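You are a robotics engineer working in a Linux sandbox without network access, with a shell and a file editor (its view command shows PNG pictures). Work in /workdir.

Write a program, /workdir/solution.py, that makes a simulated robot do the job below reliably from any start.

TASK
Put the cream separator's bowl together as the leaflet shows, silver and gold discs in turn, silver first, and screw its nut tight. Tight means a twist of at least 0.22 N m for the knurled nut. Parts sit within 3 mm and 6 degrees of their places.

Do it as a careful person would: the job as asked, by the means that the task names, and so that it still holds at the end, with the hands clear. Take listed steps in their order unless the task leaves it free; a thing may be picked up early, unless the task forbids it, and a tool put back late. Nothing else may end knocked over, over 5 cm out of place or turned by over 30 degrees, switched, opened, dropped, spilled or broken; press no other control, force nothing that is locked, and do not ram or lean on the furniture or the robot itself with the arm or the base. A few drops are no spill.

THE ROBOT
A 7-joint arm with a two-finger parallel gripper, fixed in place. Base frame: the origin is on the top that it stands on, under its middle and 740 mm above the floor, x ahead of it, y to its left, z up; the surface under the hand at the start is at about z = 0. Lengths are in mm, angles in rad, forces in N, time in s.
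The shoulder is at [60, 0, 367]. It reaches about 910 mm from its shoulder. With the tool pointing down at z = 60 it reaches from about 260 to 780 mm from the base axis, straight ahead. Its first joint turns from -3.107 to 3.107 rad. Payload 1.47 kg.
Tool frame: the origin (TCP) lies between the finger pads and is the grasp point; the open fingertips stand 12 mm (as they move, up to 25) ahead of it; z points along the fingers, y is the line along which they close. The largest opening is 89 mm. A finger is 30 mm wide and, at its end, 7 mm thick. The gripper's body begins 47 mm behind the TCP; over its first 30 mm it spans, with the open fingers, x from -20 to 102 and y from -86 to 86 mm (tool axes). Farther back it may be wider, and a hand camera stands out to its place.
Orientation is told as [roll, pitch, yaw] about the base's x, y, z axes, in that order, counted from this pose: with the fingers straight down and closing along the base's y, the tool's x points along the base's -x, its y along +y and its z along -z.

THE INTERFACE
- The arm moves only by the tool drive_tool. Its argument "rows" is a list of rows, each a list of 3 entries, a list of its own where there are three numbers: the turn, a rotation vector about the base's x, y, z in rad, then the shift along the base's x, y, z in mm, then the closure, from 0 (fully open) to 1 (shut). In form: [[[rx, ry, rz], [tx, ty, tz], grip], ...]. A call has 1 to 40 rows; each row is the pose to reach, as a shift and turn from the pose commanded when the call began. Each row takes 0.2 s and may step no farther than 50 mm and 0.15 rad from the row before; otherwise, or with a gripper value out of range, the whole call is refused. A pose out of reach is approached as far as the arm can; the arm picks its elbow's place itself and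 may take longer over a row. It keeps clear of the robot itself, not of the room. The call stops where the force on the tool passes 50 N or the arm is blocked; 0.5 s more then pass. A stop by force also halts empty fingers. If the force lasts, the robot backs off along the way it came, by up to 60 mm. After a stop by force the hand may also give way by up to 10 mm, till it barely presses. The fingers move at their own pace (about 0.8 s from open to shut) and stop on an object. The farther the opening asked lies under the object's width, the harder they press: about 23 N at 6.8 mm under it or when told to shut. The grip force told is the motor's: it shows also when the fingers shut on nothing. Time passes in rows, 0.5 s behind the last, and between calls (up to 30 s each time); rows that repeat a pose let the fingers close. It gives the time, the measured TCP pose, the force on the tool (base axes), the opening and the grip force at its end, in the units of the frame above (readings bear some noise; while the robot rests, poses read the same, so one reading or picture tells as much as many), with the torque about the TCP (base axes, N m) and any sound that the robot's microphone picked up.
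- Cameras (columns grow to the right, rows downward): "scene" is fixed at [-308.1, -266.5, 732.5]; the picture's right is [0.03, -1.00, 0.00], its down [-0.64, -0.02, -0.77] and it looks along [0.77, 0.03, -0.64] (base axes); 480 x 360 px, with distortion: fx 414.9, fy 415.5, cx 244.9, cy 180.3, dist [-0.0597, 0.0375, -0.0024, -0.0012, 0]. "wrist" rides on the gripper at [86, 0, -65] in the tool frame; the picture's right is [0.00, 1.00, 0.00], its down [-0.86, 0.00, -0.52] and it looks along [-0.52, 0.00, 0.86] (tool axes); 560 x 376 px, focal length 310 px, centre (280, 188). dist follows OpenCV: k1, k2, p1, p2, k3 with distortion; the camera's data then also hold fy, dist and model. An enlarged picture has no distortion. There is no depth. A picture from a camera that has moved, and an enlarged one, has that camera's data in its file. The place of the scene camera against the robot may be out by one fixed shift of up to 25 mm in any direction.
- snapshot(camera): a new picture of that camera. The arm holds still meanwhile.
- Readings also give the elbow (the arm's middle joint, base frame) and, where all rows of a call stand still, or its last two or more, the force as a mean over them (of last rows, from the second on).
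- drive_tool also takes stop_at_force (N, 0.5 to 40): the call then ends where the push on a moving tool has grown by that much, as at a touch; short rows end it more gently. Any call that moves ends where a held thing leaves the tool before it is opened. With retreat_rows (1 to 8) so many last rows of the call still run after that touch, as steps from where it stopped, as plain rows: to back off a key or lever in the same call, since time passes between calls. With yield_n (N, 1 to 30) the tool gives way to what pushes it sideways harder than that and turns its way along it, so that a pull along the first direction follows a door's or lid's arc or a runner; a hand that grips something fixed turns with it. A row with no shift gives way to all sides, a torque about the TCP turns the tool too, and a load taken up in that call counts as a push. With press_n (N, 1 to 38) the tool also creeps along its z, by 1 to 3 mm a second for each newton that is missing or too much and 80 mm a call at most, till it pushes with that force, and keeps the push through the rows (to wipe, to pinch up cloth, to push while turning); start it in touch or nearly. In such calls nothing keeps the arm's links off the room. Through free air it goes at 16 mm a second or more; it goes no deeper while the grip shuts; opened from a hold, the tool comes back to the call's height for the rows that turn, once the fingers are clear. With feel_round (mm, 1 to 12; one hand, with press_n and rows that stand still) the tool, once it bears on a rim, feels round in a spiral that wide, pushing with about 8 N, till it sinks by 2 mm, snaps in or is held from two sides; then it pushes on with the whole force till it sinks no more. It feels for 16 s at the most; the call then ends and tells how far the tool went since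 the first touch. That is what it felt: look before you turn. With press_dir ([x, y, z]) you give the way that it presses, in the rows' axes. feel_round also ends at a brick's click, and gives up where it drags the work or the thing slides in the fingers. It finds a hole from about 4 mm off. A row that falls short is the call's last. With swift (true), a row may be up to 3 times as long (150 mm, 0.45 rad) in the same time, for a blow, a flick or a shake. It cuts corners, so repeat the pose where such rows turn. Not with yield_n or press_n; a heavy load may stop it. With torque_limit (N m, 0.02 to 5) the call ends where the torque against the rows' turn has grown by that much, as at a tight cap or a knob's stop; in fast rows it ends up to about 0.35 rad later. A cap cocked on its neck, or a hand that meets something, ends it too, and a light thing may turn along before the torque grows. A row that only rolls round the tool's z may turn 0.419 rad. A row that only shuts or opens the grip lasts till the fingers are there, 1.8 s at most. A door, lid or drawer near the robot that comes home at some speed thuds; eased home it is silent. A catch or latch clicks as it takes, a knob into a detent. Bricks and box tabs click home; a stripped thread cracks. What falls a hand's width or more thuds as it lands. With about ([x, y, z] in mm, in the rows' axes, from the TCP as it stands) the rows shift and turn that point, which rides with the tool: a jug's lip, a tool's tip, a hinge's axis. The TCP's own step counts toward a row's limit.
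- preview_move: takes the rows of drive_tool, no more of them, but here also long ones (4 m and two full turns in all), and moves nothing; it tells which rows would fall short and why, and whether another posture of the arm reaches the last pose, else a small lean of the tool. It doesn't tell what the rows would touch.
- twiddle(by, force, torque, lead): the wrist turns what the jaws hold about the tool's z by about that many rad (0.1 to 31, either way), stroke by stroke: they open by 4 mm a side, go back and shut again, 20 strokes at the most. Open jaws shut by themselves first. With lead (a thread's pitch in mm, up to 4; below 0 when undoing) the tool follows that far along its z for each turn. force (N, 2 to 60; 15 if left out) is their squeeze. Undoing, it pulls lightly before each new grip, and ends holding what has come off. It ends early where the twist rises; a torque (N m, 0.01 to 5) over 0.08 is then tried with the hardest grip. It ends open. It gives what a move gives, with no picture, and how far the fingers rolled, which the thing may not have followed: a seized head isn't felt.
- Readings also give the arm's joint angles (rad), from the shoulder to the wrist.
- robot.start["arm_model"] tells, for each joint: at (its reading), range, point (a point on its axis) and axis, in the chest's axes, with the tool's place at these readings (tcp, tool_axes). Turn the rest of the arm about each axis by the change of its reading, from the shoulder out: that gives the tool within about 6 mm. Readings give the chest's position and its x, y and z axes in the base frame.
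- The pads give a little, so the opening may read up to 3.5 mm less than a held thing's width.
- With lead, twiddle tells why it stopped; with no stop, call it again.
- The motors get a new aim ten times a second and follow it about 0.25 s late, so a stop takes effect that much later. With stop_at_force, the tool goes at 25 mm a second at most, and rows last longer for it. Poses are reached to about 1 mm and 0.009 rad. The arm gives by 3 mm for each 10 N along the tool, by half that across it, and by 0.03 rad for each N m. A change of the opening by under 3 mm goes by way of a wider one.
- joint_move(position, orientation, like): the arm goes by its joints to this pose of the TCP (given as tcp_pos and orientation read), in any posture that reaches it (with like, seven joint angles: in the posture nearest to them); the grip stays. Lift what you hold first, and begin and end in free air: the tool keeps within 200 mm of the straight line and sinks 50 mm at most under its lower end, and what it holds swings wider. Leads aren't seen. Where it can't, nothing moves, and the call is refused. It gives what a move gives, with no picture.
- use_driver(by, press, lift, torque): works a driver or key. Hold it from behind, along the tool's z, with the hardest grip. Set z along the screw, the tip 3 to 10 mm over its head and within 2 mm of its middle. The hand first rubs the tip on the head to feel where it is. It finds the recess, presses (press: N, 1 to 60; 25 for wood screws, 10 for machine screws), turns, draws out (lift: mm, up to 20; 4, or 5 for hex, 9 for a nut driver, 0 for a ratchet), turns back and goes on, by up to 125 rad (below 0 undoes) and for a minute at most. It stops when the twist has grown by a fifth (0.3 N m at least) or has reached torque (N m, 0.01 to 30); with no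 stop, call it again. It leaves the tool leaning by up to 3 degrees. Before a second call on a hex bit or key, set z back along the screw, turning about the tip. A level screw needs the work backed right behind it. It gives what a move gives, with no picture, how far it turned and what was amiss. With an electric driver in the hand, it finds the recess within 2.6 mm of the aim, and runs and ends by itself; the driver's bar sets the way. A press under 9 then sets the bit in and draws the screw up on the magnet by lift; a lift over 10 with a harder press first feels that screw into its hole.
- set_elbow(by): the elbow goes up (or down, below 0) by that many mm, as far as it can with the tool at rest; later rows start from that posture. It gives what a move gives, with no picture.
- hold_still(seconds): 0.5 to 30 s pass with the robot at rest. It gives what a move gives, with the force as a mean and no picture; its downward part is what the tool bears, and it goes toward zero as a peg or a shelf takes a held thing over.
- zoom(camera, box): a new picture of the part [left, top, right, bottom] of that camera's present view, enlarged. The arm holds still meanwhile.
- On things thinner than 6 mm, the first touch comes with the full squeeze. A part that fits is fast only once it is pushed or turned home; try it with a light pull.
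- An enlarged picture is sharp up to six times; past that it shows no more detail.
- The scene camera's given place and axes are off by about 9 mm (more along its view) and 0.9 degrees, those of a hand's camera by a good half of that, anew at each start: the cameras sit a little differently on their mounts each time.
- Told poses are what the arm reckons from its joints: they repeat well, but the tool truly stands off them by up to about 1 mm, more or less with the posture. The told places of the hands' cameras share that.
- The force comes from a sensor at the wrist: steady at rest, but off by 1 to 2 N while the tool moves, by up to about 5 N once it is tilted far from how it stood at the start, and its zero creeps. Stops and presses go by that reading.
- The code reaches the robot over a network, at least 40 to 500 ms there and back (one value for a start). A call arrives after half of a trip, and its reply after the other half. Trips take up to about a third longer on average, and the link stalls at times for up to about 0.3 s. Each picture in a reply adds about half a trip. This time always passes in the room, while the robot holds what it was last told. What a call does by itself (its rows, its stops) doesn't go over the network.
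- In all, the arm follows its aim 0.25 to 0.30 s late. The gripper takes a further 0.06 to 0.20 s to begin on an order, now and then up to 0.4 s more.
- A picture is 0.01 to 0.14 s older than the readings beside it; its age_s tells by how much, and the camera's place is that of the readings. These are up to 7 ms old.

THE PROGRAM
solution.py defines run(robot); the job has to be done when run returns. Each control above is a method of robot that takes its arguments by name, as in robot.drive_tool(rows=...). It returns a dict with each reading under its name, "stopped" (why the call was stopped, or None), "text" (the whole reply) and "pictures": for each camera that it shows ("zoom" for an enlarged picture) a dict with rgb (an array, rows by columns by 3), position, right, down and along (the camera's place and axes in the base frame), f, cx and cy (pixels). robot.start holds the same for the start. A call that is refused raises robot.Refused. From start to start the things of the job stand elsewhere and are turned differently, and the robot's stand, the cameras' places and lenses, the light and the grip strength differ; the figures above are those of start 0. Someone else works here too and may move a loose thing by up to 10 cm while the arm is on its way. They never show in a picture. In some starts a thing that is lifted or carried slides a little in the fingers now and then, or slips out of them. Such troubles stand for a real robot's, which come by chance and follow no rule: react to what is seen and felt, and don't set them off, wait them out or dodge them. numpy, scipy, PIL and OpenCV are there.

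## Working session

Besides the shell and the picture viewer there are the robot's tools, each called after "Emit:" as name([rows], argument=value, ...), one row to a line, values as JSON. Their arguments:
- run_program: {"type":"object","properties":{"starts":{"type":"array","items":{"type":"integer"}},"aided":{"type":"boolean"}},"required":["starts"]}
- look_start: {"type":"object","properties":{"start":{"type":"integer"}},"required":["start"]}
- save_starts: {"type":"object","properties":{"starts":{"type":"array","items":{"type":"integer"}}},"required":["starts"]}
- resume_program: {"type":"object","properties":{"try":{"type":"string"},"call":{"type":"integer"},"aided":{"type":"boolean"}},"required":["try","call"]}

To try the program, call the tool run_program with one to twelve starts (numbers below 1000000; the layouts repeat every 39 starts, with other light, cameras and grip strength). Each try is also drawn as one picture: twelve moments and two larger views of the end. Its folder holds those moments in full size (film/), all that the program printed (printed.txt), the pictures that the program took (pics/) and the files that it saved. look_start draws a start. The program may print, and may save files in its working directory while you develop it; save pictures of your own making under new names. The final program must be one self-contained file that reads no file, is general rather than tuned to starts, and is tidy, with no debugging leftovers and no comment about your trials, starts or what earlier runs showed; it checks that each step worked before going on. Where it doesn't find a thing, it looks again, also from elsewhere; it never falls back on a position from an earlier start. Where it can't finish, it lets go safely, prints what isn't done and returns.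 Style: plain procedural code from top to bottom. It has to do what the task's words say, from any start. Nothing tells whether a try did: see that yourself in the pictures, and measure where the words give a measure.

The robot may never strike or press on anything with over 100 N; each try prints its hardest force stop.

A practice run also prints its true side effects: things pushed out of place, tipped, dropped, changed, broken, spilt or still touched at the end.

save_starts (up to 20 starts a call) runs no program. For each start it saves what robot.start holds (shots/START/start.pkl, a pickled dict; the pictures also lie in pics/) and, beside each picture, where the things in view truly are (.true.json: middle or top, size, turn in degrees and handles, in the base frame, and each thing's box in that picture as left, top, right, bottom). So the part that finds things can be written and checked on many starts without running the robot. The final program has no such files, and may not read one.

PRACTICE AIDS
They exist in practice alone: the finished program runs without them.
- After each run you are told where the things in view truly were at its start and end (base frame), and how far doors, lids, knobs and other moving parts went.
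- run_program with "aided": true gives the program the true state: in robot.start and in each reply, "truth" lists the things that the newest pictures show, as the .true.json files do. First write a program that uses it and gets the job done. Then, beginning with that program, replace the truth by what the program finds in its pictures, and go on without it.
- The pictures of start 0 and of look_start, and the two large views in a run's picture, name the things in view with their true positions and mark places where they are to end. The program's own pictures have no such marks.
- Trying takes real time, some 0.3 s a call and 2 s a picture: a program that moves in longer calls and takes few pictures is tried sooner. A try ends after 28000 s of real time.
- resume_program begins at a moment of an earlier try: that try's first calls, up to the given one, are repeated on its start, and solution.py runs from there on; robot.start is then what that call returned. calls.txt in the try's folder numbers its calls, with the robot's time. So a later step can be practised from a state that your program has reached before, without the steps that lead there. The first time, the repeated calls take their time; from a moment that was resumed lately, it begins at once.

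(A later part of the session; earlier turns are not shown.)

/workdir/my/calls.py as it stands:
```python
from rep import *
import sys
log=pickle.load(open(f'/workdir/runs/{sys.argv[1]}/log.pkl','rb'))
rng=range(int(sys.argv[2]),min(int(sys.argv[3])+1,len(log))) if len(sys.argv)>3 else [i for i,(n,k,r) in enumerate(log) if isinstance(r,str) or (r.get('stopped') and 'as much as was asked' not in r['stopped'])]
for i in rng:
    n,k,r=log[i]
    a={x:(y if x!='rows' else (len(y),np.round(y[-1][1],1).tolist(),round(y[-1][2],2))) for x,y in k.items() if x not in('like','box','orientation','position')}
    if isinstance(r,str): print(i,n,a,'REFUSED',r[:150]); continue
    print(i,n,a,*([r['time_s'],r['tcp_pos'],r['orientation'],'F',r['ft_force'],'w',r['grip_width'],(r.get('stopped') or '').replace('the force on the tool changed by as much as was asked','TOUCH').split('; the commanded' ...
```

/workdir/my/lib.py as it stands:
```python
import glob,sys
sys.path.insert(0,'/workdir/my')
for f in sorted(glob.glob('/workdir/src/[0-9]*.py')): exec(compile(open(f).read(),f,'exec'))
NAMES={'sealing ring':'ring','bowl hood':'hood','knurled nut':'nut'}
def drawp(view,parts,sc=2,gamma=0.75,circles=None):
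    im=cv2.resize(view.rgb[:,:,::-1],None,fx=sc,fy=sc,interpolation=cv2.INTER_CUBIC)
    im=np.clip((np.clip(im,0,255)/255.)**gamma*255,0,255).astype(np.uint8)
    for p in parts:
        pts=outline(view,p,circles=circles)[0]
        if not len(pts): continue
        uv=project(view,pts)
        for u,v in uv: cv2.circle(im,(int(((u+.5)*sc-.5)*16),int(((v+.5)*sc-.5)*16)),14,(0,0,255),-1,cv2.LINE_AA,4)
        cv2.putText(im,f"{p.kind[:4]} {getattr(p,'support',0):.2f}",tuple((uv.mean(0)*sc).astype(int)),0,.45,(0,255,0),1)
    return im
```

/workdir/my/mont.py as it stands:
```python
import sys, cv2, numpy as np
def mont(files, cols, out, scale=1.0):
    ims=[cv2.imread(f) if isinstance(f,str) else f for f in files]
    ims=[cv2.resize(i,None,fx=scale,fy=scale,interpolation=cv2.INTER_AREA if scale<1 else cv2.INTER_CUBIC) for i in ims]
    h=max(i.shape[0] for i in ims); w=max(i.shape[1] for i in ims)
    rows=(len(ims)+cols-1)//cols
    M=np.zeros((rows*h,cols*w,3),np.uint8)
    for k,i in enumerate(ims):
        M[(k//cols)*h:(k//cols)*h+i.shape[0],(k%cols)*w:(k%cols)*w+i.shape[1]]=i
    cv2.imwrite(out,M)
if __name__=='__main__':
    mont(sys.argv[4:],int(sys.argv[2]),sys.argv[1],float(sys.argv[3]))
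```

```bash
cd /workdir; cat src/50_job.py; 
```

```text
# ---------------------------------------------------------------- picking up

def held_point(grasp, y):
    return np.array([grasp.x, y, finger_tip(grasp.width) - grasp.depth])


def rescue_grasps(kind):
    """Every way to pinch a part, with a cost for a shallow bite and for a lean that the hand could not undo."""
    radii, heights = np.array(SHAPES[kind].body).T
    grasps = []
    for (level, width, floor), tilt in product(PINCHES[kind], np.arange(-31, 32) / 10):
        lean = abs(tilt - np.clip(tilt, *HAND_TILTS))
        toward_palm = (radii * abs(np.sin(tilt)) + (heights - level) * np.cos(tilt)).max()
        for x, depth in ((0, 9), (-7, 6), (7, 6), (0, 4), (-10, 3), (10, 3), (0, 1.2)):
            pad = [level + (side - x) * np.sin(tilt) - (depth - back) * np.cos(tilt) for side in (-15, 15) for back in (0, 35)]
            if min(pad) > floor and toward_palm + depth < finger_tip(width) + 43:
                cost = 30 / (1 + min(depth, 15 - abs(x))) + 12 * lean + 30 * (lean > RIGHTS_ITSELF[kind])
                grasps.append(Record(level=level, x=x, ys=GRASPS[kind].ys, depth=depth, width=width,
                                     opening=width + (8 if depth < 2 and kind != "ring" else 16), tilt=tilt, cost=cost))
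    return grasps + [RIM_GRASP] * (kind in PLAIN_DISCS)


def failed_before(job, tools):
    """A cost for each of these tool axes that is like one with which this step has failed."""
    return sum(20 * np.exp(((tools * failed).sum((1, 2)) - 3) / 0.2) for failed in job.failed)


def grasp_options(job, part, grasp, y, boxes):
    """The hand's poses for this grasp round the part's axis, rated by the room that the hand has."""
    spot, point = part.foot + grasp.level * part.axis, held_point(grasp, y)
    tools = frame_of(part.axis) @ hand_axes(heading_of(spot) + AZIMUTHS, grasp.tilt)
    tools = tools[(tools[:, 2, 2] < -0.3) & (np.abs(tools[:, 2, 1]) < 0.55)]
    if not len(tools):
        return []
    tcps = spot - tools @ point
    costs, depths = hand_crowding(job, tcps, tools, grasp.opening, boxes)
    tips = tcps[:, 2] + tools[:, 2, 2] * finger_tip(grasp.width) - np.abs(tools[:, 2, :2]) @ [15, grasp.width / 2 + 5]
    shut_depths = np.maximum(hand_crowding(job, tcps, tools, grasp.width, boxes)[1], -tips)
    costs += 10 * shut_depths + getattr(grasp, "cost", 0) + failed_before(job, tools)
    return [Record(grasp=grasp, point=point, tcp=tcp, tool=tool, cost=cost, depth=depth)
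            for tcp, tool, cost, depth in zip(tcps, tools, costs, np.maximum(depths, shut_depths))]


def best_grasp(job, part, grasps):
    """The best of these grasps: the hand's pose at the part, and its pose and posture high above it."""
    boxes = obstacles(job, [part])
    options = [option for grasp in grasps for y in grasp.ys for option in grasp_options(job, part, grasp, y, boxes)]
    options.sort(key=lambda option: option.cost)
    options = options[:150] + options[150:1500:9]
    if not options:
        return Record(cost=np.inf, depth=np.inf)
    tcps, tools = (np.array([getattr(option, name) for option in options]) for name in ("tcp", "tool"))
    angles, high_cost = rate_poses(job, overhead(tcps, tools), tools, WIDEST)
    costs = [option.cost for option in options] + rate_arm(job, tcps, tools, boxes)[1] + high_cost
    best = np.argmin(costs + effort(job, angles))
    return Record(**{**vars(options[best]), "cost": costs[best], "angles": angles[best]})


def is_sound(plan):
    return plan.depth <= 1 and plan.cost <= UNREACHABLE


def plan_grasp(job, part):
    """The grasp for the way onto the spindle if there is room and reach for it, else one to move the part with."""
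    plan = best_grasp(job, part, [GRASPS[part.kind]])
    if not is_sound(plan):
        plan = min(plan, best_grasp(job, part, rescue_grasps(part.kind)), key=lambda plan: plan.cost)
    return plan


def holding(job, grasp):
    return grasp.width - 4.5 < job.reading["grip_width"] < grasp.width + 4


def take_hold(job, part):
    """One try at gripping a part where it lies. Returns how it lies in the hand, or None."""
    plan, tumbled = plan_grasp(job, part), getattr(part, "tumbled", False)
    if not travel(job, overhead(plan.tcp, plan.tool), plan.tool, plan.angles):
        job.failed.append(plan.tool)
        return None
    set_fingers(job, WIDEST if part.kind == "ring" else plan.grasp.opening)
    view = look(job)
    update_parts(job, view)
    if not any(part is other for other in job.parts):
        return None
    if part.kind == "ring" and not tumbled:
        mark_rest(job, view, part)
    plan = plan_grasp(job, part)
    grasp, tool = plan.grasp, plan.tool
    job.failed.append(tool)
    print(f"pick {part.kind} at {part.foot.round(1)} cost {plan.cost:.1f} depth {plan.depth:.1f} grasp {grasp.level, grasp.x, grasp.depth, float(grasp.tilt)} z {tool[2].round(2)}")  # DEBUG
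    back = unit(UP - tool[2, 1] * tool[:, 1])
    before = plan.tcp + 42 * back
    if (np.linalg.norm(swing_between(pose_of(job)[1], tool)) > 0.3
            and not travel(job, overhead(before, tool), tool, plan.angles)):
        return None
    job.opening = grasp.opening
    if not (drive(job, [(overhead(before, tool), tool), (before + 80 * tumbled * UP, tool)])
            and (not tumbled or drive(job, [(before, tool)], step=5, stop_at_force=6))):
        return None

    freedom = (20, 20, 0.01, 1e-4) if not tumbled else (2.5, 2.5, 0.01, 1e-4) if abs(part.axis[2]) == 1 else (2, 2, 2, 0.03)
    close = fit_part([look(job)], part, freedom, (4, 2, 1, 0.8), round_about(job, part.foot, part))
    tcp = close.foot + grasp.level * close.axis - tool @ plan.point
    print(f"   close {(tcp - plan.tcp).round(1)} {close.support:.2f} shown {close.shown:.2f}")  # DEBUG
    if close.support < (0.3 if tumbled else 0.4):
        return None
    shallow = grasp.depth < 2
    drive(job, [(tcp + 36 * back, tool), (tcp - 4 * shallow * back, tool)], step=5, stop_at_force=4)
    short = (tcp_of(job) - tcp) @ back
    if short < max(grasp.depth, 1) + 3:
        set_fingers(job, grasp.width - GENTLE_SQUEEZE if shallow and part.kind in PLAIN_DISCS else 0)
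    print(f"   short {short:.1f} width {job.reading['grip_width']} F {job.reading['ft_force']}")  # DEBUG
    if not holding(job, grasp):
        return None
    forget(job, part)
    job.failed.pop()
    if not tumbled and part.foot[2] > 0:
        job.perches.append(close.foot)
    tcp, tool = pose_of(job)
    axis = close.axis @ tool
    foot = (close.foot + grasp.level * close.axis - tcp) @ tool * [1, 0, 1] + [0, plan.point[1], 0] - grasp.level * axis
    return Record(kind=part.kind, grasp=grasp, foot=foot, axis=axis)


def in_room(job, held):
    """Where the held part is now."""
    tcp, tool = pose_of(job)
    return Record(kind=held.kind, foot=tcp + tool @ held.foot, axis=tool @ held.axis,
                  tumbled=held.grasp is not GRASPS[held.kind] or held.axis[2] > 0)


def lift(job, held):
    """Lift the held part above everything, clear of the robot's plate. Tells whether it came along."""
    part = in_room(job, held)
    tcp, tool = pose_of(job)
    away = part.foot[:2] - np.clip(part.foot[:2], *PLATE)
    away = np.r_[unit(away) * max(radius_of(held.kind) + 18 - np.linalg.norm(away), 0), 0]
    height = max(CARRY_HEIGHT - surface_of(part)[:, 2].min(), 30)
    free = drive(job, [(tcp + (height if on_spindle(job, part) else 25) * UP, tool)], step=5, stop_at_force=12)
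    if free and not on_spindle(job, part):
        free = drive(job, [(tcp + 28 * UP + away, tool), (tcp + height * UP + away, tool)], step=25)
    return free and holding(job, held.grasp)


def measure_held(job, held):
    """Correct how the part lies in the hand, since it may have slid. Returns it, or None if it isn't made out."""
    view, guess = look(job), in_room(job, held)
    tcp, tool = pose_of(job)
    circles = None if guess.tumbled else SHAPES[held.kind].edges + [(36, 43)] * (held.kind == "hood")
    part = fit_part([view], guess, (5, 5, 2, 0.1), (5, 2.5, 1.2, 0.7), circles=circles)
    if part.support < 0.55:
        pinch = guess.foot + held.grasp.level * guess.axis
        for angle, x, z in product((-0.4, -0.2, 0, 0.2, 0.4), (-6, 0, 6), (-4, 0, 4, 8)):
            axis = turn(angle * tool[:, 1]) @ guess.axis
            slid = Record(**{**vars(guess), "foot": pinch + tool @ [x, 0, z] - held.grasp.level * axis, "axis": axis})
            slid = fit_part([view], slid, (5, 5, 3, 0.15), (5, 2.5, 1.2, 0.7), circles=circles)
            part = slid if slid.support > max(part.support, 0.55) and slid.shown > 0.3 else part
    print(f"   held moved {((part.foot - tcp) @ tool - held.foot).round(1)} tilt {(part.axis @ tool - held.axis).round(3)} {part.support:.2f}")  # DEBUG
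    if part.support < 0.4:
        return None
    held.foot, held.axis = (part.foot - tcp) @ tool, part.axis @ tool
    return part


def let_go(job, opening):
    set_fingers(job, opening)
    rise(job)


# ---------------------------------------------------------------- setting down for a better grip

def free_spots(job):
    """Places on the bench with the most room round them."""
    spots = GROUND[::12, ::12].reshape(-1, 3).astype(float)
    room = np.min([beside(spots, obstacles(job)).min(1), before_leaflet(job, spots), 110 - beyond_area(job, spots)], axis=0)
    worth = (np.minimum(room, 130) - np.abs(np.linalg.norm(spots[:, :2] - SHOULDER, axis=1) - 480) / 6
             - 200 * (beyond_area(job, spots) > 20))
    best = []
    for spot in spots[np.argsort(-worth)[:60]]:
        if all(np.linalg.norm(spot - other) > 50 for other in best):
            best.append(spot)
    return best[:6]


def free_perches(job, kind):
    """The few pegs or rests, last seen first, that are free for a part of this kind and let it be gripped well."""
    free = []
    for foot in job.perches[::-1]:
        part = Record(kind=kind, foot=foot, axis=UP)
        if len(free) < 3 and abs(foot[2] - SHAPES[kind].rests) < 1 and not overlaps(part, job.parts + free):
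            if is_sound(best_grasp(job, part, [GRASPS[kind]])):
                free.append(part)
    return [part.foot for part in free]


def resting_tcp(held, tool, spot):
    """Where the TCP is when the held part, with the hand turned so, rests on this spot."""
    part = Record(kind=held.kind, foot=tool @ held.foot, axis=tool @ held.axis)
    return spot - np.r_[middle_of(part)[:2], surface_of(part)[:, 2].min()]


def plan_setting_down(job, held):
    """Where and how to set the held part down as upright as can be: on its peg or rest, else on the bench."""
    upright, rests = np.arctan2(held.axis[0], -held.axis[2]), SHAPES[held.kind].rests
    perches, spots, options = free_perches(job, held.kind), free_spots(job), []
    for tilt in {float(np.clip(upright, *share * HAND_TILTS)) for share in (1, 0.92, 0.75)}:
        lean = abs(tilt - upright)
        for spot, azimuth in product(spots if lean else perches + spots, AZIMUTHS[::2]):
            tool = upright_tool(held, azimuth, tilt) if lean == 0 else hand_axes(azimuth, tilt)
            cost = 12 * lean + 30 * (lean > RIGHTS_ITSELF[held.kind]) + 30 * (spot[2] < rests)
            options.append(Record(spot=spot, tool=tool, tcp=resting_tcp(held, tool, spot), cost=cost))
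    tcps, tools = (np.array([getattr(option, name) for option in options]) for name in ("tcp", "tool"))
    angles, high_cost = rate_poses(job, overhead(tcps, tools) + 40 * UP, tools, held.grasp.width)
    costs = [option.cost for option in options] + rate_poses(job, tcps, tools, held.grasp.opening)[1] + high_cost
    best = np.argmin(costs + effort(job, angles) + failed_before(job, tools))
    return Record(**{**vars(options[best]), "cost": costs[best], "angles": angles[best]})


def roll_toward_upright(job, held):
    """Roll a held part that leans on the bench over its lowest edge, so that it falls on its foot when let go."""
    part = in_room(job, held)
    if part.axis[2] < 0.9 and holding(job, held.grasp):
        edge = min(surface_of(part), key=lambda point: point[2])
        lever = part.foot + held.grasp.level * part.axis - edge
        shift(job, turn(0.3 * unit(np.cross(part.axis, UP))) @ lever - lever - 1.5 * UP, step=3, stop_at_force=12)
        print(f"   rolled {job.reading['tcp_pos']} w {job.reading['grip_width']} F {job.reading['ft_force']} {job.reading['stopped']}"[:120])  # DEBUG


def set_down(job, held):
    """Set the held part down by feel; where the hand is held up on the way, go at it in another pose."""
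    for _ in range(3):
        plan = plan_setting_down(job, held)
        shift(job, np.maximum(overhead(*pose_of(job)) + 40 * UP - tcp_of(job), 0))
        arrived = travel(job, overhead(plan.tcp, plan.tool) + 40 * UP, plan.tool, plan.angles)
        if not holding(job, held.grasp):
            return
        measure_held(job, held)
        tcp = resting_tcp(held, plan.tool, plan.spot)
        print(f"set down at {plan.spot.round(1)} cost {plan.cost:.1f} z {plan.tool[2].round(2)} axis {(plan.tool @ held.axis).round(2)}")  # DEBUG
        if arrived and drive(job, [(overhead(tcp, plan.tool), plan.tool), (tcp + 45 * UP, plan.tool)], step=30):
            drive(job, [(tcp - 3 * UP, plan.tool)], step=4, stop_at_force=4)
        print(f"   lowest {surface_of(in_room(job, held))[:, 2].min():.1f} w {job.reading['grip_width']} {job.reading['stopped']}"[:70])  # DEBUG
        if tcp_of(job)[2] < tcp[2] + 20 or not holding(job, held.grasp):
            roll_toward_upright(job, held)
            return
        job.failed.append(plan.tool)


# ---------------------------------------------------------------- putting on the spindle

def on_spindle(job, part):
    return apart(part, job.bowl[0]) < (20 if part.kind == "ring" else 12)


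def upright_tool(held, azimuth, tilt):
    """Tool axes, at about this azimuth and tilt, with which the held part stands upright."""
    tool = hand_axes(azimuth, tilt)
    return frame_of(tool @ held.axis).T @ tool


def plan_placing(job, held, level):
    """The hand's pose and posture beside the spindle, from where the camera sees both it and the held part."""
    base = job.bowl[0].foot
    azimuths = heading_of(base) + AZIMUTHS
    tools = np.array([upright_tool(held, azimuth, held.grasp.tilt) for azimuth in azimuths])
    stand_off = (radius_of(held.kind) + 28) * np.c_[np.cos(azimuths), np.sin(azimuths), 0 * azimuths]
    waiting = base + CARRY_HEIGHT * UP - stand_off - tools @ held.foot
    _, low_cost = rate_poses(job, base + level * UP - tools @ held.foot, tools, held.grasp.release, job.bowl)
    angles, high_cost = rate_poses(job, waiting, tools, held.grasp.width, job.bowl)
    best = np.argmin(low_cost + high_cost + 2 * effort(job, angles))
    return Record(tcp=waiting[best], tool=tools[best], angles=angles[best])


def find_spindle(job, view, others=()):
    """The spindle's foot as this picture has it."""
    circles = [(18.3, 117.5), (5.6, SPINDLE_TOP)] if job.bowl[-1].kind == "hood" else None
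    hiding = [part for part in job.bowl[1:] if part.kind != "hood"]
    return fit_part([view], job.bowl[0], (10, 10, 0.01, 1e-4), (3, 1.5, 0.8), [*others, *hiding], circles)


def lower(job, held, level):
    """Lower the held part by feel till its foot is at this level or it goes no farther. Tells the level reached."""
    reached = in_room(job, held).foot[2]
    for force in (5, 7, 9, 11, 11):
        give = 0.2 * np.array(job.reading["ft_force"]) * [1, 1, 0] * (force > 5)
        tcp, tool = pose_of(job)
        drive(job, [(tcp + give, tool), (tcp + give + (level - reached) * UP, tool)], step=3.5, stop_at_force=force)
        before, reached = reached, in_room(job, held).foot[2]
        print(f"   reached {reached:.1f} of {level} F {job.reading['ft_force']} w {job.reading['grip_width']} {(job.reading['stopped'] or '')[:30]}")  # DEBUG
        if reached < level + 3.5 or not holding(job, held.grasp) or (force > 7 and before - reached < 1.5):
            break
    return reached


def resists_pull(job, held):
    """Whether the held nut stays on the spindle under a light pull."""
    height = tcp_of(job)[2]
    shift(job, 9 * UP, step=1, stop_at_force=5)
    print("   pull", job.reading["tcp_pos"], job.reading["ft_force"], (job.reading["stopped"] or "")[:60])  # DEBUG
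    return bool(job.reading["stopped"]) and tcp_of(job)[2] < height + 3.5 and holding(job, held.grasp)


def start_nut(job, held):
    """Press the held nut on the thread and turn it a little, feeling round if need be. Tells whether it has caught.

    Its faces look alike, but face down it slides over the thread; it is then noted as being so.
    """
    for feel in (False, True):
        shift(job, -14 * UP, step=1, stop_at_force=5)
        if feel:
            order(job, "drive_tool", rows=[[[0, 0, 0], [0, 0, 0], 1]] * 10, press_n=10, feel_round=5)
        order(job, "drive_tool", rows=[[[0, 0, -0.1 * k], [0, 0, 0], 1] for k in range(1, 9)], press_n=6, torque_limit=0.2)
        print("   nut on", job.reading["tcp_pos"], in_room(job, held).foot.round(1), job.reading["ft_force"], job.reading["grip_width"], (job.reading["stopped"] or "")[:150])  # DEBUG
        if not holding(job, held.grasp):
            return False
        if in_room(job, held).foot[2] < SPINDLE_TOP - 4.5:
            turn_over(held)
            return False
        if resists_pull(job, held):
            return True
    return False


def screw_down(job):
    """Screw the nut on till it is tight. Tells whether it also made all the turns down to its seat."""
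    rolled = 0.0
    for _ in range(5):
        reply = order(job, "twiddle", by=12, lead=1.5, torque=0.35, force=15)
        rolled += reply["fingers rolled"]
        print("   twiddle", round(rolled, 1), reply["tcp_pos"], reply["stopped"])  # DEBUG
        if reply["stopped"]:
            break
    job.tight = "torque" in (reply["stopped"] or "")
    return job.tight and rolled > NUT_TURNS


def unscrew(job):
    """Undo a nut that has bound above its seat."""
    order(job, "twiddle", by=-30, lead=-1.5, force=40)
    print("   undo", job.reading["fingers rolled"], job.reading["tcp_pos"], job.reading["stopped"], job.reading["grip_width"])  # DEBUG
    job.tight = False


def put_on(job, held, seat):
    """Bring the held part over the spindle and down to its seat. Tells whether it was left there."""
    grasp = held.grasp
    level = seat + (grasp.falls or -1.5)
    for slack in (5, 8, 14):
        plan = plan_placing(job, held, level)
        arrived = arc_to(job, plan.tcp, plan.tool) or (holding(job, grasp) and travel(job, plan.tcp, plan.tool, plan.angles))
        part = measure_held(job, held) if arrived and holding(job, grasp) else None
        if part is None or abs(np.arctan2(held.axis[0], -held.axis[2]) - grasp.tilt) > (0.2 if grasp.tilt else 0.08):
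            return False
        spindle = find_spindle(job, look(job, job.bowl[0].foot + 90 * UP, 80), [part])
        print(f"   spindle {(spindle.foot - job.bowl[0].foot).round(1)} {spindle.support:.2f}")  # DEBUG
        tcp, tool = pose_of(job)
        righting = frame_of(part.axis).T if grasp.tilt else np.eye(3)
        over, tool = spindle.foot - righting @ (part.foot - tcp), righting @ tool
        if not (drive(job, [(over + CARRY_HEIGHT * UP, tool), (over + (SPINDLE_TOP + 9) * UP, tool)])
                and drive(job, [(over + (SPINDLE_TOP + 6) * UP, tool)])):
            return False
        home = start_nut(job, held) if held.kind == "nut" else lower(job, held, level) < level + slack
        if home and holding(job, grasp):
            home = held.kind != "nut" or screw_down(job)
            if home:
                set_fingers(job, grasp.release)
                tcp, tool = pose_of(job)
                drive(job, [(np.r_[tcp[:2], plan.tcp[2]], tool), (plan.tcp, plan.tool)])
            return home
        if not (holding(job, grasp) and lift(job, held)) or in_room(job, held).axis[2] < 0:
            return False
    return False


def seated(job, part, seat, above):
    return apart(part, job.bowl[0]) < 4 and -4.5 < part.foot[2] - seat < above and part.axis[2] > 0.997


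def on_seat(base, kind, seat):
    return Record(kind=kind, foot=base.foot + seat * UP, axis=UP)


def looks_seated(job, kind, seat):
    """Whether a picture from beside the spindle shows the part on its seat."""
    view = look(job, job.bowl[0].foot + 80 * UP, 95)
    guess = on_seat(find_spindle(job, view), kind, seat)
    part, above = fit_part([view], guess, (1.5, 1.5, 4, 0.1), (3, 1.5, 0.8), job.bowl[:2]), 3 if kind == "ring" else 6.5
    if kind in PLAIN_DISCS and not seated(job, part, seat, above):  # the fit may have strayed to a wider rim below
        part = fit_part([view], guess, (1, 1, 1.5, 0.03), (1.5, 0.8), job.bowl[:2])
    print(f"   seat {(part.foot - guess.foot).round(1)} tilt {part.axis[:2].round(3)} {part.support:.2f}")  # DEBUG
    return part.support > 0.45 and seated(job, part, seat, above) and shows_colour([view], part, job.bowl[:2])


# ---------------------------------------------------------------- the job

def find_again(job, last, seat, may_have_fallen=True):
    """Find a part that has left the hand or has been touched, starting where it was last, and list it.

    Tells whether it was made out.
    """
    rise(job)
    set_fingers(job, WIDEST)
    kind, base, place = last.kind, job.bowl[0].foot, middle_of(last)
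    if np.linalg.norm(place[:2] - base[:2]) < 30:
        place = base + (seat + height_of(kind) / 2 + 15) * UP
    else:
        place = np.r_[place[:2], max(reach_of(kind) - 8, 24)]
    part = examine(job, kind, place) or (search(job, kind, place) if may_have_fallen else None)
    if part is not None:
        part.stray = True
        job.parts.append(settled(part, last.axis if kind == "nut" else UP))
        mark_area(job, [part.foot])
    return part is not None


def next_part(job, kind):
    """The part of this kind to take next: a stray one, else the nearest to the bowl."""
    return min([part for part in job.parts if part.kind == kind], default=None,
               key=lambda part: apart(part, job.bowl[0]) - 1000 * getattr(part, "stray", False))


def fit_on(job, kind, seat):
    """Put a part of this kind on the bowl, and go on till it is seen to sit there."""
    job.failed = []
    for _ in range(16):
        if next_part(job, kind) is None:
            find_again(job, Record(kind=kind, foot=tcp_of(job), axis=UP), seat)
        part = next_part(job, kind)
        if part is None:
            raise Trouble(f"the {kind} was not found")
        if (job.tight and seated(job, part, seat, 2.5)) if kind == "nut" else seated(job, part, seat, 5):
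            forget(job, part)
            return
        held = take_hold(job, part)
        if held is None:
            let_go(job, max(job.opening, GRASPS[kind].opening))
            if any(part is other for other in job.parts):
                forget(job, part)
                find_again(job, part, seat)
            continue
        left_on_seat = False
        if kind == "nut" and on_spindle(job, part) and resists_pull(job, held):
            (unscrew if job.tight else screw_down)(job)
        elif lift(job, held):
            left_on_seat = held.grasp is GRASPS[kind] and put_on(job, held, seat)
            if left_on_seat and looks_seated(job, kind, seat):
                return
            if not left_on_seat and holding(job, held.grasp):
                if in_room(job, held).foot[2] > SPINDLE_TOP + 12 or lift(job, held):
                    set_down(job, held)
        last = on_seat(job.bowl[0], kind, seat) if left_on_seat else in_room(job, held)
        print("LEFT", kind, last.foot.round(), job.reading["grip_width"], job.reading["stopped"])  # DEBUG
        set_fingers(job, held.grasp.opening)
        if not find_again(job, last, seat, may_have_fallen=not left_on_seat) and left_on_seat:
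            return  # it was felt to go home, and nothing shows it to lie otherwise
    raise Trouble(f"the {kind} could not be put on")


def new_job(robot):
    """All that the program knows of the robot and the bench."""
    return Record(robot=robot, reading=robot.start, opening=WIDEST, arm=arm_model(robot.start), eye=eye_of(robot.start),
                  mount=np.zeros(6), joint_errors=np.zeros(7), tint=None, parts=[], bowl=[], perches=[], failed=[],
                  places=[], pegs=[], fixtures=list(ROBOT_BOXES), walls=[], rest=[],
                  leaflet=np.full(GROUND.shape[:2], 400, np.float32), tight=False)


def run(robot):
    job = new_job(robot)
    try:
        survey(job)
        print("mount", (job.mount * [1, 1, 1, 1e3, 1e3, 1e3]).round(1), "base", job.bowl[0].foot.round(1), len(job.parts), (job.joint_errors * 1e3).round(1))  # DEBUG
        for kind, seat in zip(ASSEMBLY, SEATS):
            fit_on(job, kind, seat)
            job.bowl.append(on_seat(job.bowl[0], kind, seat))
        print("The bowl is together and its nut is tight.")
    except (Trouble, robot.Refused) as trouble:
        print(f"Stopped: {trouble}. Not put on: {', '.join(ASSEMBLY[len(job.bowl[1:]):])}.")
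    let_go(job, WIDEST)
```

```bash
cd /workdir; cat my/dev.py my/exp_slip.py my/sumr.py
```

```text
import pickle as _pickle, time as _time
class _Log:
    def __init__(s, robot):
        s.robot, s.start, s.Refused, s.log = robot, robot.start, robot.Refused, [('start', {}, robot.start)]
    def __getattr__(s, name):
        def call(**k):
            try: r = getattr(s.robot, name)(**k)
            except s.robot.Refused as e:
                s.log.append((name, k, str(e))); print('REFUSED', name, str(e)[:200]); raise
            s.log.append((name, k, r)); return r
        return call
_run = run
def run(robot):
    logged = _Log(robot)
    import builtins, io
    out = io.StringIO(); real = builtins.print
    builtins.print = lambda *a, **k: real(f'[{len(logged.log)-1}]', *a, file=out)
    try: _run(logged)
    except Exception as e:
        import traceback
        out.write(traceback.format_exc()); real('FAILED', repr(e))
    finally:
        builtins.print = real; open('out.txt', 'w').write(out.getvalue()); real(out.getvalue().splitlines()[-1])
        for name, k, r in logged.log:
            if isinstance(r, dict) and r.get('pictures'):
                for p in r['pictures'].values(): p['rgb'] = cv2.imencode('.png', np.asarray(p['rgb']))[1]
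        _pickle.dump(logged.log, open('log.pkl', 'wb'))


import sys as _sys
_order, _take_hold = order, take_hold
_S = Record(rng=None, armed=None, done={}, held=None)
_P = {"ring": .7, "distributor": .7, "silver disc": .2, "gold disc": .2, "necked disc": .7, "hood": .7, "nut": .7}
def take_hold(job, part):
    if _S.rng is None: _S.rng = np.random.default_rng(int(abs(job.robot.start["pictures"]["wrist"]["rgb"].astype(int).sum())))
    held = _take_hold(job, part); _S.armed = None; _S.held = held
    key = (part.kind, len(job.bowl))
    if held is not None and key not in _S.done:
        _S.done[key] = 1
        if _S.rng.random() < _P[part.kind]: _S.armed = _S.rng.choice(["lift", "arc_to"])
    return held
def order(job, control, **k):
    if _S.armed and control == "drive_tool" and "stop_at_force" not in k and _sys._getframe(2).f_code.co_name == _S.armed and len(k["rows"]) > 2:
        rows = [list(r) for r in k["rows"]]; j = _S.rng.integers(0, max(len(rows) - 3, 1))
        for r in rows[j:]: r[2] = 1 - min(_S.held.grasp.width + 14, 89) / 89
        print("DROP", _S.held.kind, _S.armed, j, len(rows)); _S.armed = None
        _order(job, control, rows=rows + rows[-1:] * 2)
        return _order(job, control, rows=[[[0, 0, 0], [0, 0, 0], 1]] * 6)
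    return _order(job, control, **k)
"""Compact summary of tries: only the unusual lines."""
import sys,glob,re
import numpy as np
def nums(s): return [float(x) for x in re.findall(r'-?\d+\.?\d*(?:e-?\d+)?',s)]
for d in sorted(glob.glob(f'/workdir/runs/{sys.argv[1]}*')):
    try: L=open(d+'/out.txt').read().splitlines()
    except Exception as e: print(d,e); continue
    print('==',d.split('/')[-1],L[0][:100]); last=''; lp=None; seats=[]
    for i,l in enumerate(L[1:],1):
        b=l.split('] ',1)[-1].strip(); n=nums(b); odd=True
        if b.startswith('pick'): last=l; odd=nums(b.split('cost')[1])[0]>14
        elif b.startswith('close'): odd=max(map(abs,n[:3]))>2.5 or n[3]<.5
        elif b.startswith('short'): odd=abs(n[0])>2.5
        elif b.startswith('held'): odd=max(map(abs,n[:3]))>3.5 or max(map(abs,n[3:6]))>.09 or n[6]<.58
        elif b.startswith('spindle'): odd=max(map(abs,n[:2]))>2.2 or n[3]<.35
        elif b.startswith('reached'): odd=(n[0]>n[1]+4) and not L[i+1].split('] ',1)[-1].strip().startswith('reached')
        elif b.startswith('seat'): odd=abs(n[2]-1)>4 or max(map(abs,n[3:5]))>.07 or n[5]<.55
        elif b.startswith(('nut on','pull')): odd='stopped' not in b
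        elif b.startswith('way'): odd=min(n[:2])>12
        elif b.startswith('twiddle'): odd='None' not in b and n[0]<29
        elif b.startswith('The bowl'): odd=False; print('   OK')
        if odd:
            if last and last is not lp and not b.startswith(('pick','twiddle')): print('  ',last[:62]); 
            lp=last; print('  ',l[:170])
```

Emit:
run_program(starts=[129,130,131,132,133,134])

```text
start 129: the program ran to its end; ended at 1257 s after 588 calls; force stops 0; side effects: none; picture: runs/027_start129/film.png
truly, at the start (base frame, mm): silver disc middle [559.0, 495.0, 32.0], turned -123.0 degrees; gold disc middle [513.0, 579.0, 32.0], turned -123.0 degrees; silver disc middle [463.0, 504.0, 32.0], turned -123.0 degrees; gold disc middle [655.0, 486.0, 32.0], turned -123.0 degrees; silver disc middle [556.0, 335.0, 32.0], turned -123.0 degrees; gold disc middle [608.0, 570.0, 32.0], turned -123.0 degrees; silver disc middle [414.0, 428.0, 32.0], turned -123.0 degrees; gold disc middle [510.0, 420.0, 32.0], turned -123.0 degrees; silver disc middle [460.0, 344.0, 32.0], turned -123.0 degrees; gold disc middle [606.0, 411.0, 32.0], turned -123.0 degrees; sealing ring middle [512.0, 99.0, 14.0], turned -135.0 degrees; distributor middle [383.0, -13.0, 31.0], turned -104.0 degrees; necked disc middle [291.0, 107.0, 17.0], turned -123.0 degrees; bowl hood middle [422.0, 149.0, 41.0], turned 135.0 degrees; knurled nut middle [697.0, 309.0, 7.0], turned -163.0 degrees
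truly, at the end (base frame, mm): sealing ring middle [325.0, 226.0, 35.0], turned -74.0 degrees; bowl hood middle [325.0, 227.0, 77.0], turned 167.0 degrees; knurled nut middle [325.0, 226.0, 125.0], turned -124.0 degrees; ring rest middle [512.0, 99.0, 6.0], turned -135.0 degrees; drying board middle [534.0, 457.0, 22.0], turned -123.0 degrees
[586] The bowl is together and its nut is tight.

start 130: the program ran to its end; ended at 22 s after 9 calls; force stops 0; side effects: none; picture: runs/027_start130/film.png
truly, at the start (base frame, mm): silver disc middle [273.0, 597.0, 32.0], turned -110.0 degrees; gold disc middle [209.0, 668.0, 32.0], turned -110.0 degrees; silver disc middle [178.0, 583.0, 32.0], turned -110.0 degrees; gold disc middle [368.0, 610.0, 32.0], turned -110.0 degrees; silver disc middle [307.0, 441.0, 32.0], turned -110.0 degrees; gold disc middle [304.0, 681.0, 32.0], turned -110.0 degrees; silver disc middle [147.0, 499.0, 32.0], turned -110.0 degrees; gold disc middle [243.0, 512.0, 32.0], turned -110.0 degrees; silver disc middle [212.0, 427.0, 32.0], turned -110.0 degrees; gold disc middle [338.0, 525.0, 32.0], turned -110.0 degrees; sealing ring middle [431.0, 277.0, 14.0], turned -93.0 degrees; distributor middle [342.0, 152.0, 31.0], turned -122.0 degrees; necked disc middle [391.0, -5.0, 17.0], turned 41.0 degrees; bowl hood middle [324.0, 278.0, 41.0], turned -93.0 degrees; knurled nut middle [469.0, 543.0, 7.0], turned 88.0 degrees; drying board middle [258.0, 554.0, 22.0], turned -110.0 degrees
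truly, at the end (base frame, mm): silver disc middle [273.0, 597.0, 32.0], turned -110.0 degrees; gold disc middle [209.0, 668.0, 32.0], turned -110.0 degrees; silver disc middle [178.0, 583.0, 32.0], turned -110.0 degrees; gold disc middle [368.0, 610.0, 32.0], turned -110.0 degrees; silver disc middle [307.0, 441.0, 32.0], turned -110.0 degrees; gold disc middle [304.0, 681.0, 32.0], turned -110.0 degrees; silver disc middle [147.0, 499.0, 32.0], turned -110.0 degrees; gold disc middle [243.0, 512.0, 32.0], turned -110.0 degrees; silver disc middle [212.0, 427.0, 32.0], turned -110.0 degrees; gold disc middle [338.0, 525.0, 32.0], turned -110.0 degrees; sealing ring middle [431.0, 277.0, 14.0], turned -93.0 degrees; distributor middle [342.0, 152.0, 31.0], turned -122.0 degrees; necked disc middle [391.0, -5.0, 17.0], turned 41.0 degrees; bowl hood middle [324.0, 278.0, 41.0], turned -93.0 degrees; knurled nut middle [469.0, 543.0, 7.0], turned 88.0 degrees
[8] Stopped: the bowl's base was not found. Not put on: ring, distributor, silver disc, gold disc, silver disc, gold disc, silver disc, gold disc, silver disc, gold disc, silver disc, gold disc, necked disc, hood, nut.

start 131: the program ran to its end; ended at 889 s after 458 calls; force stops 0; side effects: none; picture: runs/027_start131/film.png
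truly, at the start (base frame, mm): silver disc middle [594.0, 412.0, 32.0], turned -130.0 degrees; gold disc middle [557.0, 501.0, 32.0], turned -130.0 degrees; silver disc middle [500.0, 432.0, 32.0], turned -130.0 degrees; gold disc middle [688.0, 393.0, 32.0], turned -130.0 degrees; silver disc middle [574.0, 254.0, 32.0], turned -130.0 degrees; gold disc middle [651.0, 482.0, 32.0], turned -130.0 degrees; silver disc middle [442.0, 362.0, 32.0], turned -130.0 degrees; gold disc middle [537.0, 343.0, 32.0], turned -130.0 degrees; silver disc middle [479.0, 273.0, 32.0], turned -130.0 degrees; gold disc middle [631.0, 323.0, 32.0], turned -130.0 degrees; sealing ring middle [474.0, -46.0, 14.0], turned -132.0 degrees; distributor middle [279.0, -25.0, 31.0], turned 53.0 degrees; necked disc middle [301.0, 90.0, 17.0], turned -58.0 degrees; bowl hood middle [508.0, 88.0, 41.0], turned -133.0 degrees; knurled nut middle [436.0, -165.0, 7.0], turned 37.0 degrees; ring rest middle [474.0, -46.0, 6.0], turned -132.0 degrees
truly, at the end (base frame, mm): sealing ring middle [396.0, 156.0, 35.0], turned -91.0 degrees; bowl hood middle [396.0, 155.0, 77.0], turned -115.0 degrees; knurled nut middle [396.0, 156.0, 125.0], turned 81.0 degrees; ring rest middle [475.0, -46.0, 6.0], turned -132.0 degrees; drying board middle [565.0, 377.0, 22.0], turned -130.0 degrees; separator leaflet middle [763.0, -13.0, 133.0], turned -135.0 degrees
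[456] The bowl is together and its nut is tight.

start 132: the program ran to its end; ended at 173 s after 110 calls; force stops 0; side effects: none; picture: runs/027_start132/film.png
truly, at the start (base frame, mm): silver disc middle [169.0, 695.0, 32.0], turned -80.0 degrees; gold disc middle [78.0, 725.0, 32.0], turned -80.0 degrees; silver disc middle [93.0, 636.0, 32.0], turned -80.0 degrees; gold disc middle [245.0, 754.0, 32.0], turned -80.0 degrees; silver disc middle [276.0, 577.0, 32.0], turned -80.0 degrees; gold disc middle [154.0, 784.0, 32.0], turned -80.0 degrees; silver disc middle [109.0, 548.0, 32.0], turned -80.0 degrees; gold disc middle [185.0, 607.0, 32.0], turned -80.0 degrees; silver disc middle [200.0, 518.0, 32.0], turned -80.0 degrees; gold disc middle [261.0, 666.0, 32.0], turned -80.0 degrees; sealing ring middle [445.0, 380.0, 14.0], turned -90.0 degrees; distributor middle [328.0, 185.0, 31.0], turned -109.0 degrees; necked disc middle [334.0, 326.0, 17.0], turned 74.0 degrees; bowl hood middle [279.0, 45.0, 41.0], turned -29.0 degrees; knurled nut middle [225.0, 153.0, 7.0], turned 55.0 degrees; ring rest middle [445.0, 380.0, 6.0], turned -90.0 degrees
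truly, at the end (base frame, mm): silver disc middle [169.0, 695.0, 32.0], turned -80.0 degrees; gold disc middle [78.0, 725.0, 32.0], turned -80.0 degrees; silver disc middle [93.0, 636.0, 32.0], turned -80.0 degrees; gold disc middle [245.0, 754.0, 32.0], turned -80.0 degrees; silver disc middle [276.0, 577.0, 32.0], turned -80.0 degrees; gold disc middle [154.0, 784.0, 32.0], turned -80.0 degrees; silver disc middle [109.0, 548.0, 32.0], turned -80.0 degrees; gold disc middle [185.0, 607.0, 32.0], turned -80.0 degrees; silver disc middle [200.0, 518.0, 32.0], turned -80.0 degrees; gold disc middle [261.0, 666.0, 32.0], turned -80.0 degrees; sealing ring middle [220.0, 340.0, 35.0], turned -40.0 degrees; distributor middle [328.0, 185.0, 31.0], turned -109.0 degrees; necked disc middle [334.0, 326.0, 17.0], turned 74.0 degrees; bowl hood middle [279.0, 45.0, 41.0], turned -29.0 degrees; knurled nut middle [225.0, 153.0, 7.0], turned 55.0 degrees; ring rest middle [444.0, 380.0, 6.0], turned -90.0 degrees
[109] Stopped: the distributor could not be put on. Not put on: distributor, silver disc, gold disc, silver disc, gold disc, silver disc, gold disc, silver disc, gold disc, silver disc, gold disc, necked disc, hood, nut.

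start 133: the program ran to its end; ended at 1021 s after 440 calls; force stops 0; side effects: none; picture: runs/027_start133/film.png
truly, at the start (base frame, mm): silver disc middle [199.0, 650.0, 32.0], turned -91.0 degrees; gold disc middle [114.0, 696.0, 32.0], turned -91.0 degrees; silver disc middle [113.0, 606.0, 32.0], turned -91.0 degrees; gold disc middle [284.0, 694.0, 32.0], turned -91.0 degrees; silver disc middle [282.0, 514.0, 32.0], turned -91.0 degrees; gold disc middle [200.0, 740.0, 32.0], turned -91.0 degrees; silver disc middle [112.0, 516.0, 32.0], turned -91.0 degrees; gold disc middle [198.0, 560.0, 32.0], turned -91.0 degrees; silver disc middle [197.0, 470.0, 32.0], turned -91.0 degrees; gold disc middle [283.0, 604.0, 32.0], turned -91.0 degrees; sealing ring middle [445.0, 380.0, 14.0], turned -90.0 degrees; distributor middle [255.0, 132.0, 31.0], turned 138.0 degrees; necked disc middle [338.0, 244.0, 17.0], turned 62.0 degrees; bowl hood middle [332.0, 344.0, 41.0], turned -90.0 degrees; knurled nut middle [454.0, 268.0, 7.0], turned -153.0 degrees; drying board middle [198.0, 605.0, 22.0], turned -91.0 degrees
truly, at the end (base frame, mm): sealing ring middle [220.0, 340.0, 35.0], turned -53.0 degrees; bowl hood middle [219.0, 340.0, 77.0], turned -65.0 degrees; knurled nut middle [220.0, 340.0, 125.0], turned -134.0 degrees; ring rest middle [444.0, 379.0, 6.0], turned -90.0 degrees; drying board middle [198.0, 605.0, 22.0], turned -91.0 degrees; separator leaflet middle [603.0, 475.0, 133.0], turned -90.0 degrees
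[438] The bowl is together and its nut is tight.

start 134: the program ran to its end; ended at 757 s after 380 calls; force stops 0; side effects: none; picture: runs/027_start134/film.png
truly, at the start (base frame, mm): silver disc middle [261.0, 184.0, 32.0], turned -13.0 degrees; gold disc middle [199.0, 111.0, 32.0], turned -13.0 degrees; silver disc middle [286.0, 91.0, 32.0], turned -13.0 degrees; gold disc middle [236.0, 277.0, 32.0], turned -13.0 degrees; silver disc middle [412.0, 237.0, 32.0], turned -13.0 degrees; gold disc middle [174.0, 204.0, 32.0], turned -13.0 degrees; silver disc middle [374.0, 71.0, 32.0], turned -13.0 degrees; gold disc middle [349.0, 164.0, 32.0], turned -13.0 degrees; silver disc middle [437.0, 144.0, 32.0], turned -13.0 degrees; gold disc middle [324.0, 257.0, 32.0], turned -13.0 degrees; sealing ring middle [562.0, 389.0, 14.0], turned 2.0 degrees; distributor middle [841.0, 220.0, 31.0], turned 157.0 degrees; necked disc middle [731.0, 148.0, 17.0], turned 174.0 degrees; bowl hood middle [563.0, 260.0, 41.0], turned -8.0 degrees; knurled nut middle [657.0, 316.0, 7.0], turned 113.0 degrees
truly, at the end (base frame, mm): sealing ring middle [611.0, 170.0, 35.0], turned -162.0 degrees; bowl hood middle [610.0, 169.0, 77.0], turned -19.0 degrees; knurled nut middle [610.0, 170.0, 125.0], turned 101.0 degrees; ring rest middle [563.0, 389.0, 6.0], turned 2.0 degrees; drying board middle [305.0, 174.0, 22.0], turned -13.0 degrees; separator leaflet middle [470.0, 549.0, 133.0], turned 0.0 degrees
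[378] The bowl is together and its nut is tight.
```

```bash
cd /workdir/my; cat ../runs/027_start130/out.txt; python calls.py 027_start130 | cut -c1-250; cat ../runs/027_start132/out.txt | cut -c1-200 | head -70; cat t22.py; cat rj.py
```

```text
[8] Stopped: the bowl's base was not found. Not put on: ring, distributor, silver disc, gold disc, silver disc, gold disc, silver disc, gold disc, silver disc, gold disc, silver disc, gold disc, necked disc, hood, nut.
[18] mount [-1.2  0.8 -8.5 -1.3 -6.4  3. ] base [221.  338.2  -0. ] 15 [-0.  -3.3 -2.1  2.6 -0.5 -1.   0.3]
[21] pick ring at [446.4 377.   12. ] cost 7.3 depth 0.0 grasp (2, -8, 6, 0.66) z [ 0.61  0.   -0.79]
[24]    close [-0.4  2.1 -0. ] 0.62 shown 0.73
[26]    short 0.0 width 6.8 F [0.1, -0.1, 0.2]
[30]    held moved [0.2 2.2 0.5] tilt [-0.01   0.045 -0.006] 0.68
[31]    spindle [-0.7  0.3  0. ] 0.61
[34]    reached 48.0 of 47.5 F [0.4, -0.9, 1.3] w 6.8 
[37]    seat [ 0.3  0.6 -1.9] tilt [-0.031  0.003] 0.96
[41]    doubtful distributor [329. 183.   0.] 0.39
[49]    examine distributor [326. 191.  32.] (array([327.9, 183. ,  31.5]), array([-0.,  0.,  1.]), 0.67)
[52]    doubtful distributor [328. 183.   0.] 0.4
[52]    found distributor [328. 184.  -3.] 0.58
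[56]    doubtful distributor [328. 184.   0.] 0.49
[56]    found distributor [328. 184.  -2.] 0.58
[60]    doubtful distributor [328. 184.   0.] 0.45
[60]    found distributor [328. 184.  -2.] 0.57
[64]    doubtful distributor [328. 184.   0.] 0.42
[64]    found distributor [328. 184.  -2.] 0.58
[68]    doubtful distributor [328. 184.   0.] 0.44
[68]    found distributor [328. 184.  -2.] 0.61
[72]    doubtful distributor [328. 184.   0.] 0.45
[72]    found distributor [328. 184.  -2.] 0.56
[76]    doubtful distributor [328. 184.   0.] 0.44
[76]    found distributor [328. 184.  -2.] 0.59
[80]    doubtful distributor [328. 184.   0.] 0.45
[80]    found distributor [328. 184.  -2.] 0.6
[84]    doubtful distributor [328. 184.   0.] 0.45
[84]    found distributor [328. 184.  -2.] 0.6
[88]    doubtful distributor [328. 184.   0.] 0.45
[88]    found distributor [328. 184.  -2.] 0.58
[92]    doubtful distributor [328. 184.   0.] 0.43
[92]    found distributor [328. 184.  -2.] 0.6
[96]    doubtful distributor [328. 184.   0.] 0.44
[96]    found distributor [328. 184.  -2.] 0.58
[100]    doubtful distributor [328. 184.   0.] 0.45
[100]    found distributor [328. 184.  -2.] 0.58
[104]    doubtful distributor [328. 184.   0.] 0.45
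[104]    found distributor [328. 184.  -2.] 0.57
[108]    doubtful distributor [328. 184.   0.] 0.44
[108]    found distributor [328. 184.  -3.] 0.58
[109] Stopped: the distributor could not be put on. Not put on: distributor, silver disc, gold disc, silver disc, gold disc, silver disc, gold disc, silver disc, gold disc, silver disc, gold disc, nec
from rj import *
import sys
log=getlog(sys.argv[1]); ims=[]
for i in map(int,sys.argv[2:]):
    while log[i][0] not in('snapshot','zoom'): i-=1
    im=list(log[i][2]['pictures'].values())[0]['rgb'][:,:,2::-1]
    im=cv2.resize(np.ascontiguousarray(im),(560,376)); im=(255*(im/255)**.75).astype(np.uint8); cv2.putText(im,str(i),(5,20),0,.7,(0,255,255),2); ims.append(im)
while len(ims)%2: ims.append(0*ims[0])
cv2.imwrite('m1.png',np.vstack([np.hstack(ims[k:k+2]) for k in range(0,len(ims),2)]))
from replay import *
from mont import mont
import lib
def surveyed(run):
    log=getlog(run); f=Fake(log)
    job = new_job(f)
    views=[]; ld=lib.look_down
    def look_down2(job,*a):
        i=[k for k in range(f.i+1,len(log)) if log[k][0]=='snapshot'][0]
        job.reading=log[i-1][2]; f.i=i-1; views.append(look(job)); return views[-1]
    lib.look_down=look_down2
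    try: lib.survey(job)
    finally: lib.look_down=ld
    return log,job,views
def plan(job,views,pts=(),sc=1.0):
    tot=0;n=0
    for v in views:
        uv=project(v,GROUND); c=sample(v.clear,uv)[...,None]>.99; tot=tot+sample(v.rgb,uv)*c; n=n+c
    im=np.clip((tot/np.maximum(n,1))[:,:,::-1]*1.2,0,255).astype(np.uint8)
    im[abs(job.leaflet)<3]=(0,0,255); im[(abs(beside(GROUND,np.array(job.fixtures+job.walls+job.rest)))<1.5).any(-1)]=(0,255,0); im[abs(beyond_area(job,GROUND))<1.5]=(255,0,255)
    for s in free_spots(job): cv2.circle(im,tuple(((s[:2]-WORKSPACE[0])/CELL).astype(int)),4,(255,255,0),-1)
    for p,r in pts: cv2.circle(im,tuple(((p[:2]-WORKSPACE[0])/CELL).astype(int)),int(r/CELL),(0,255,255),1)
    return im[::-1].copy()
```

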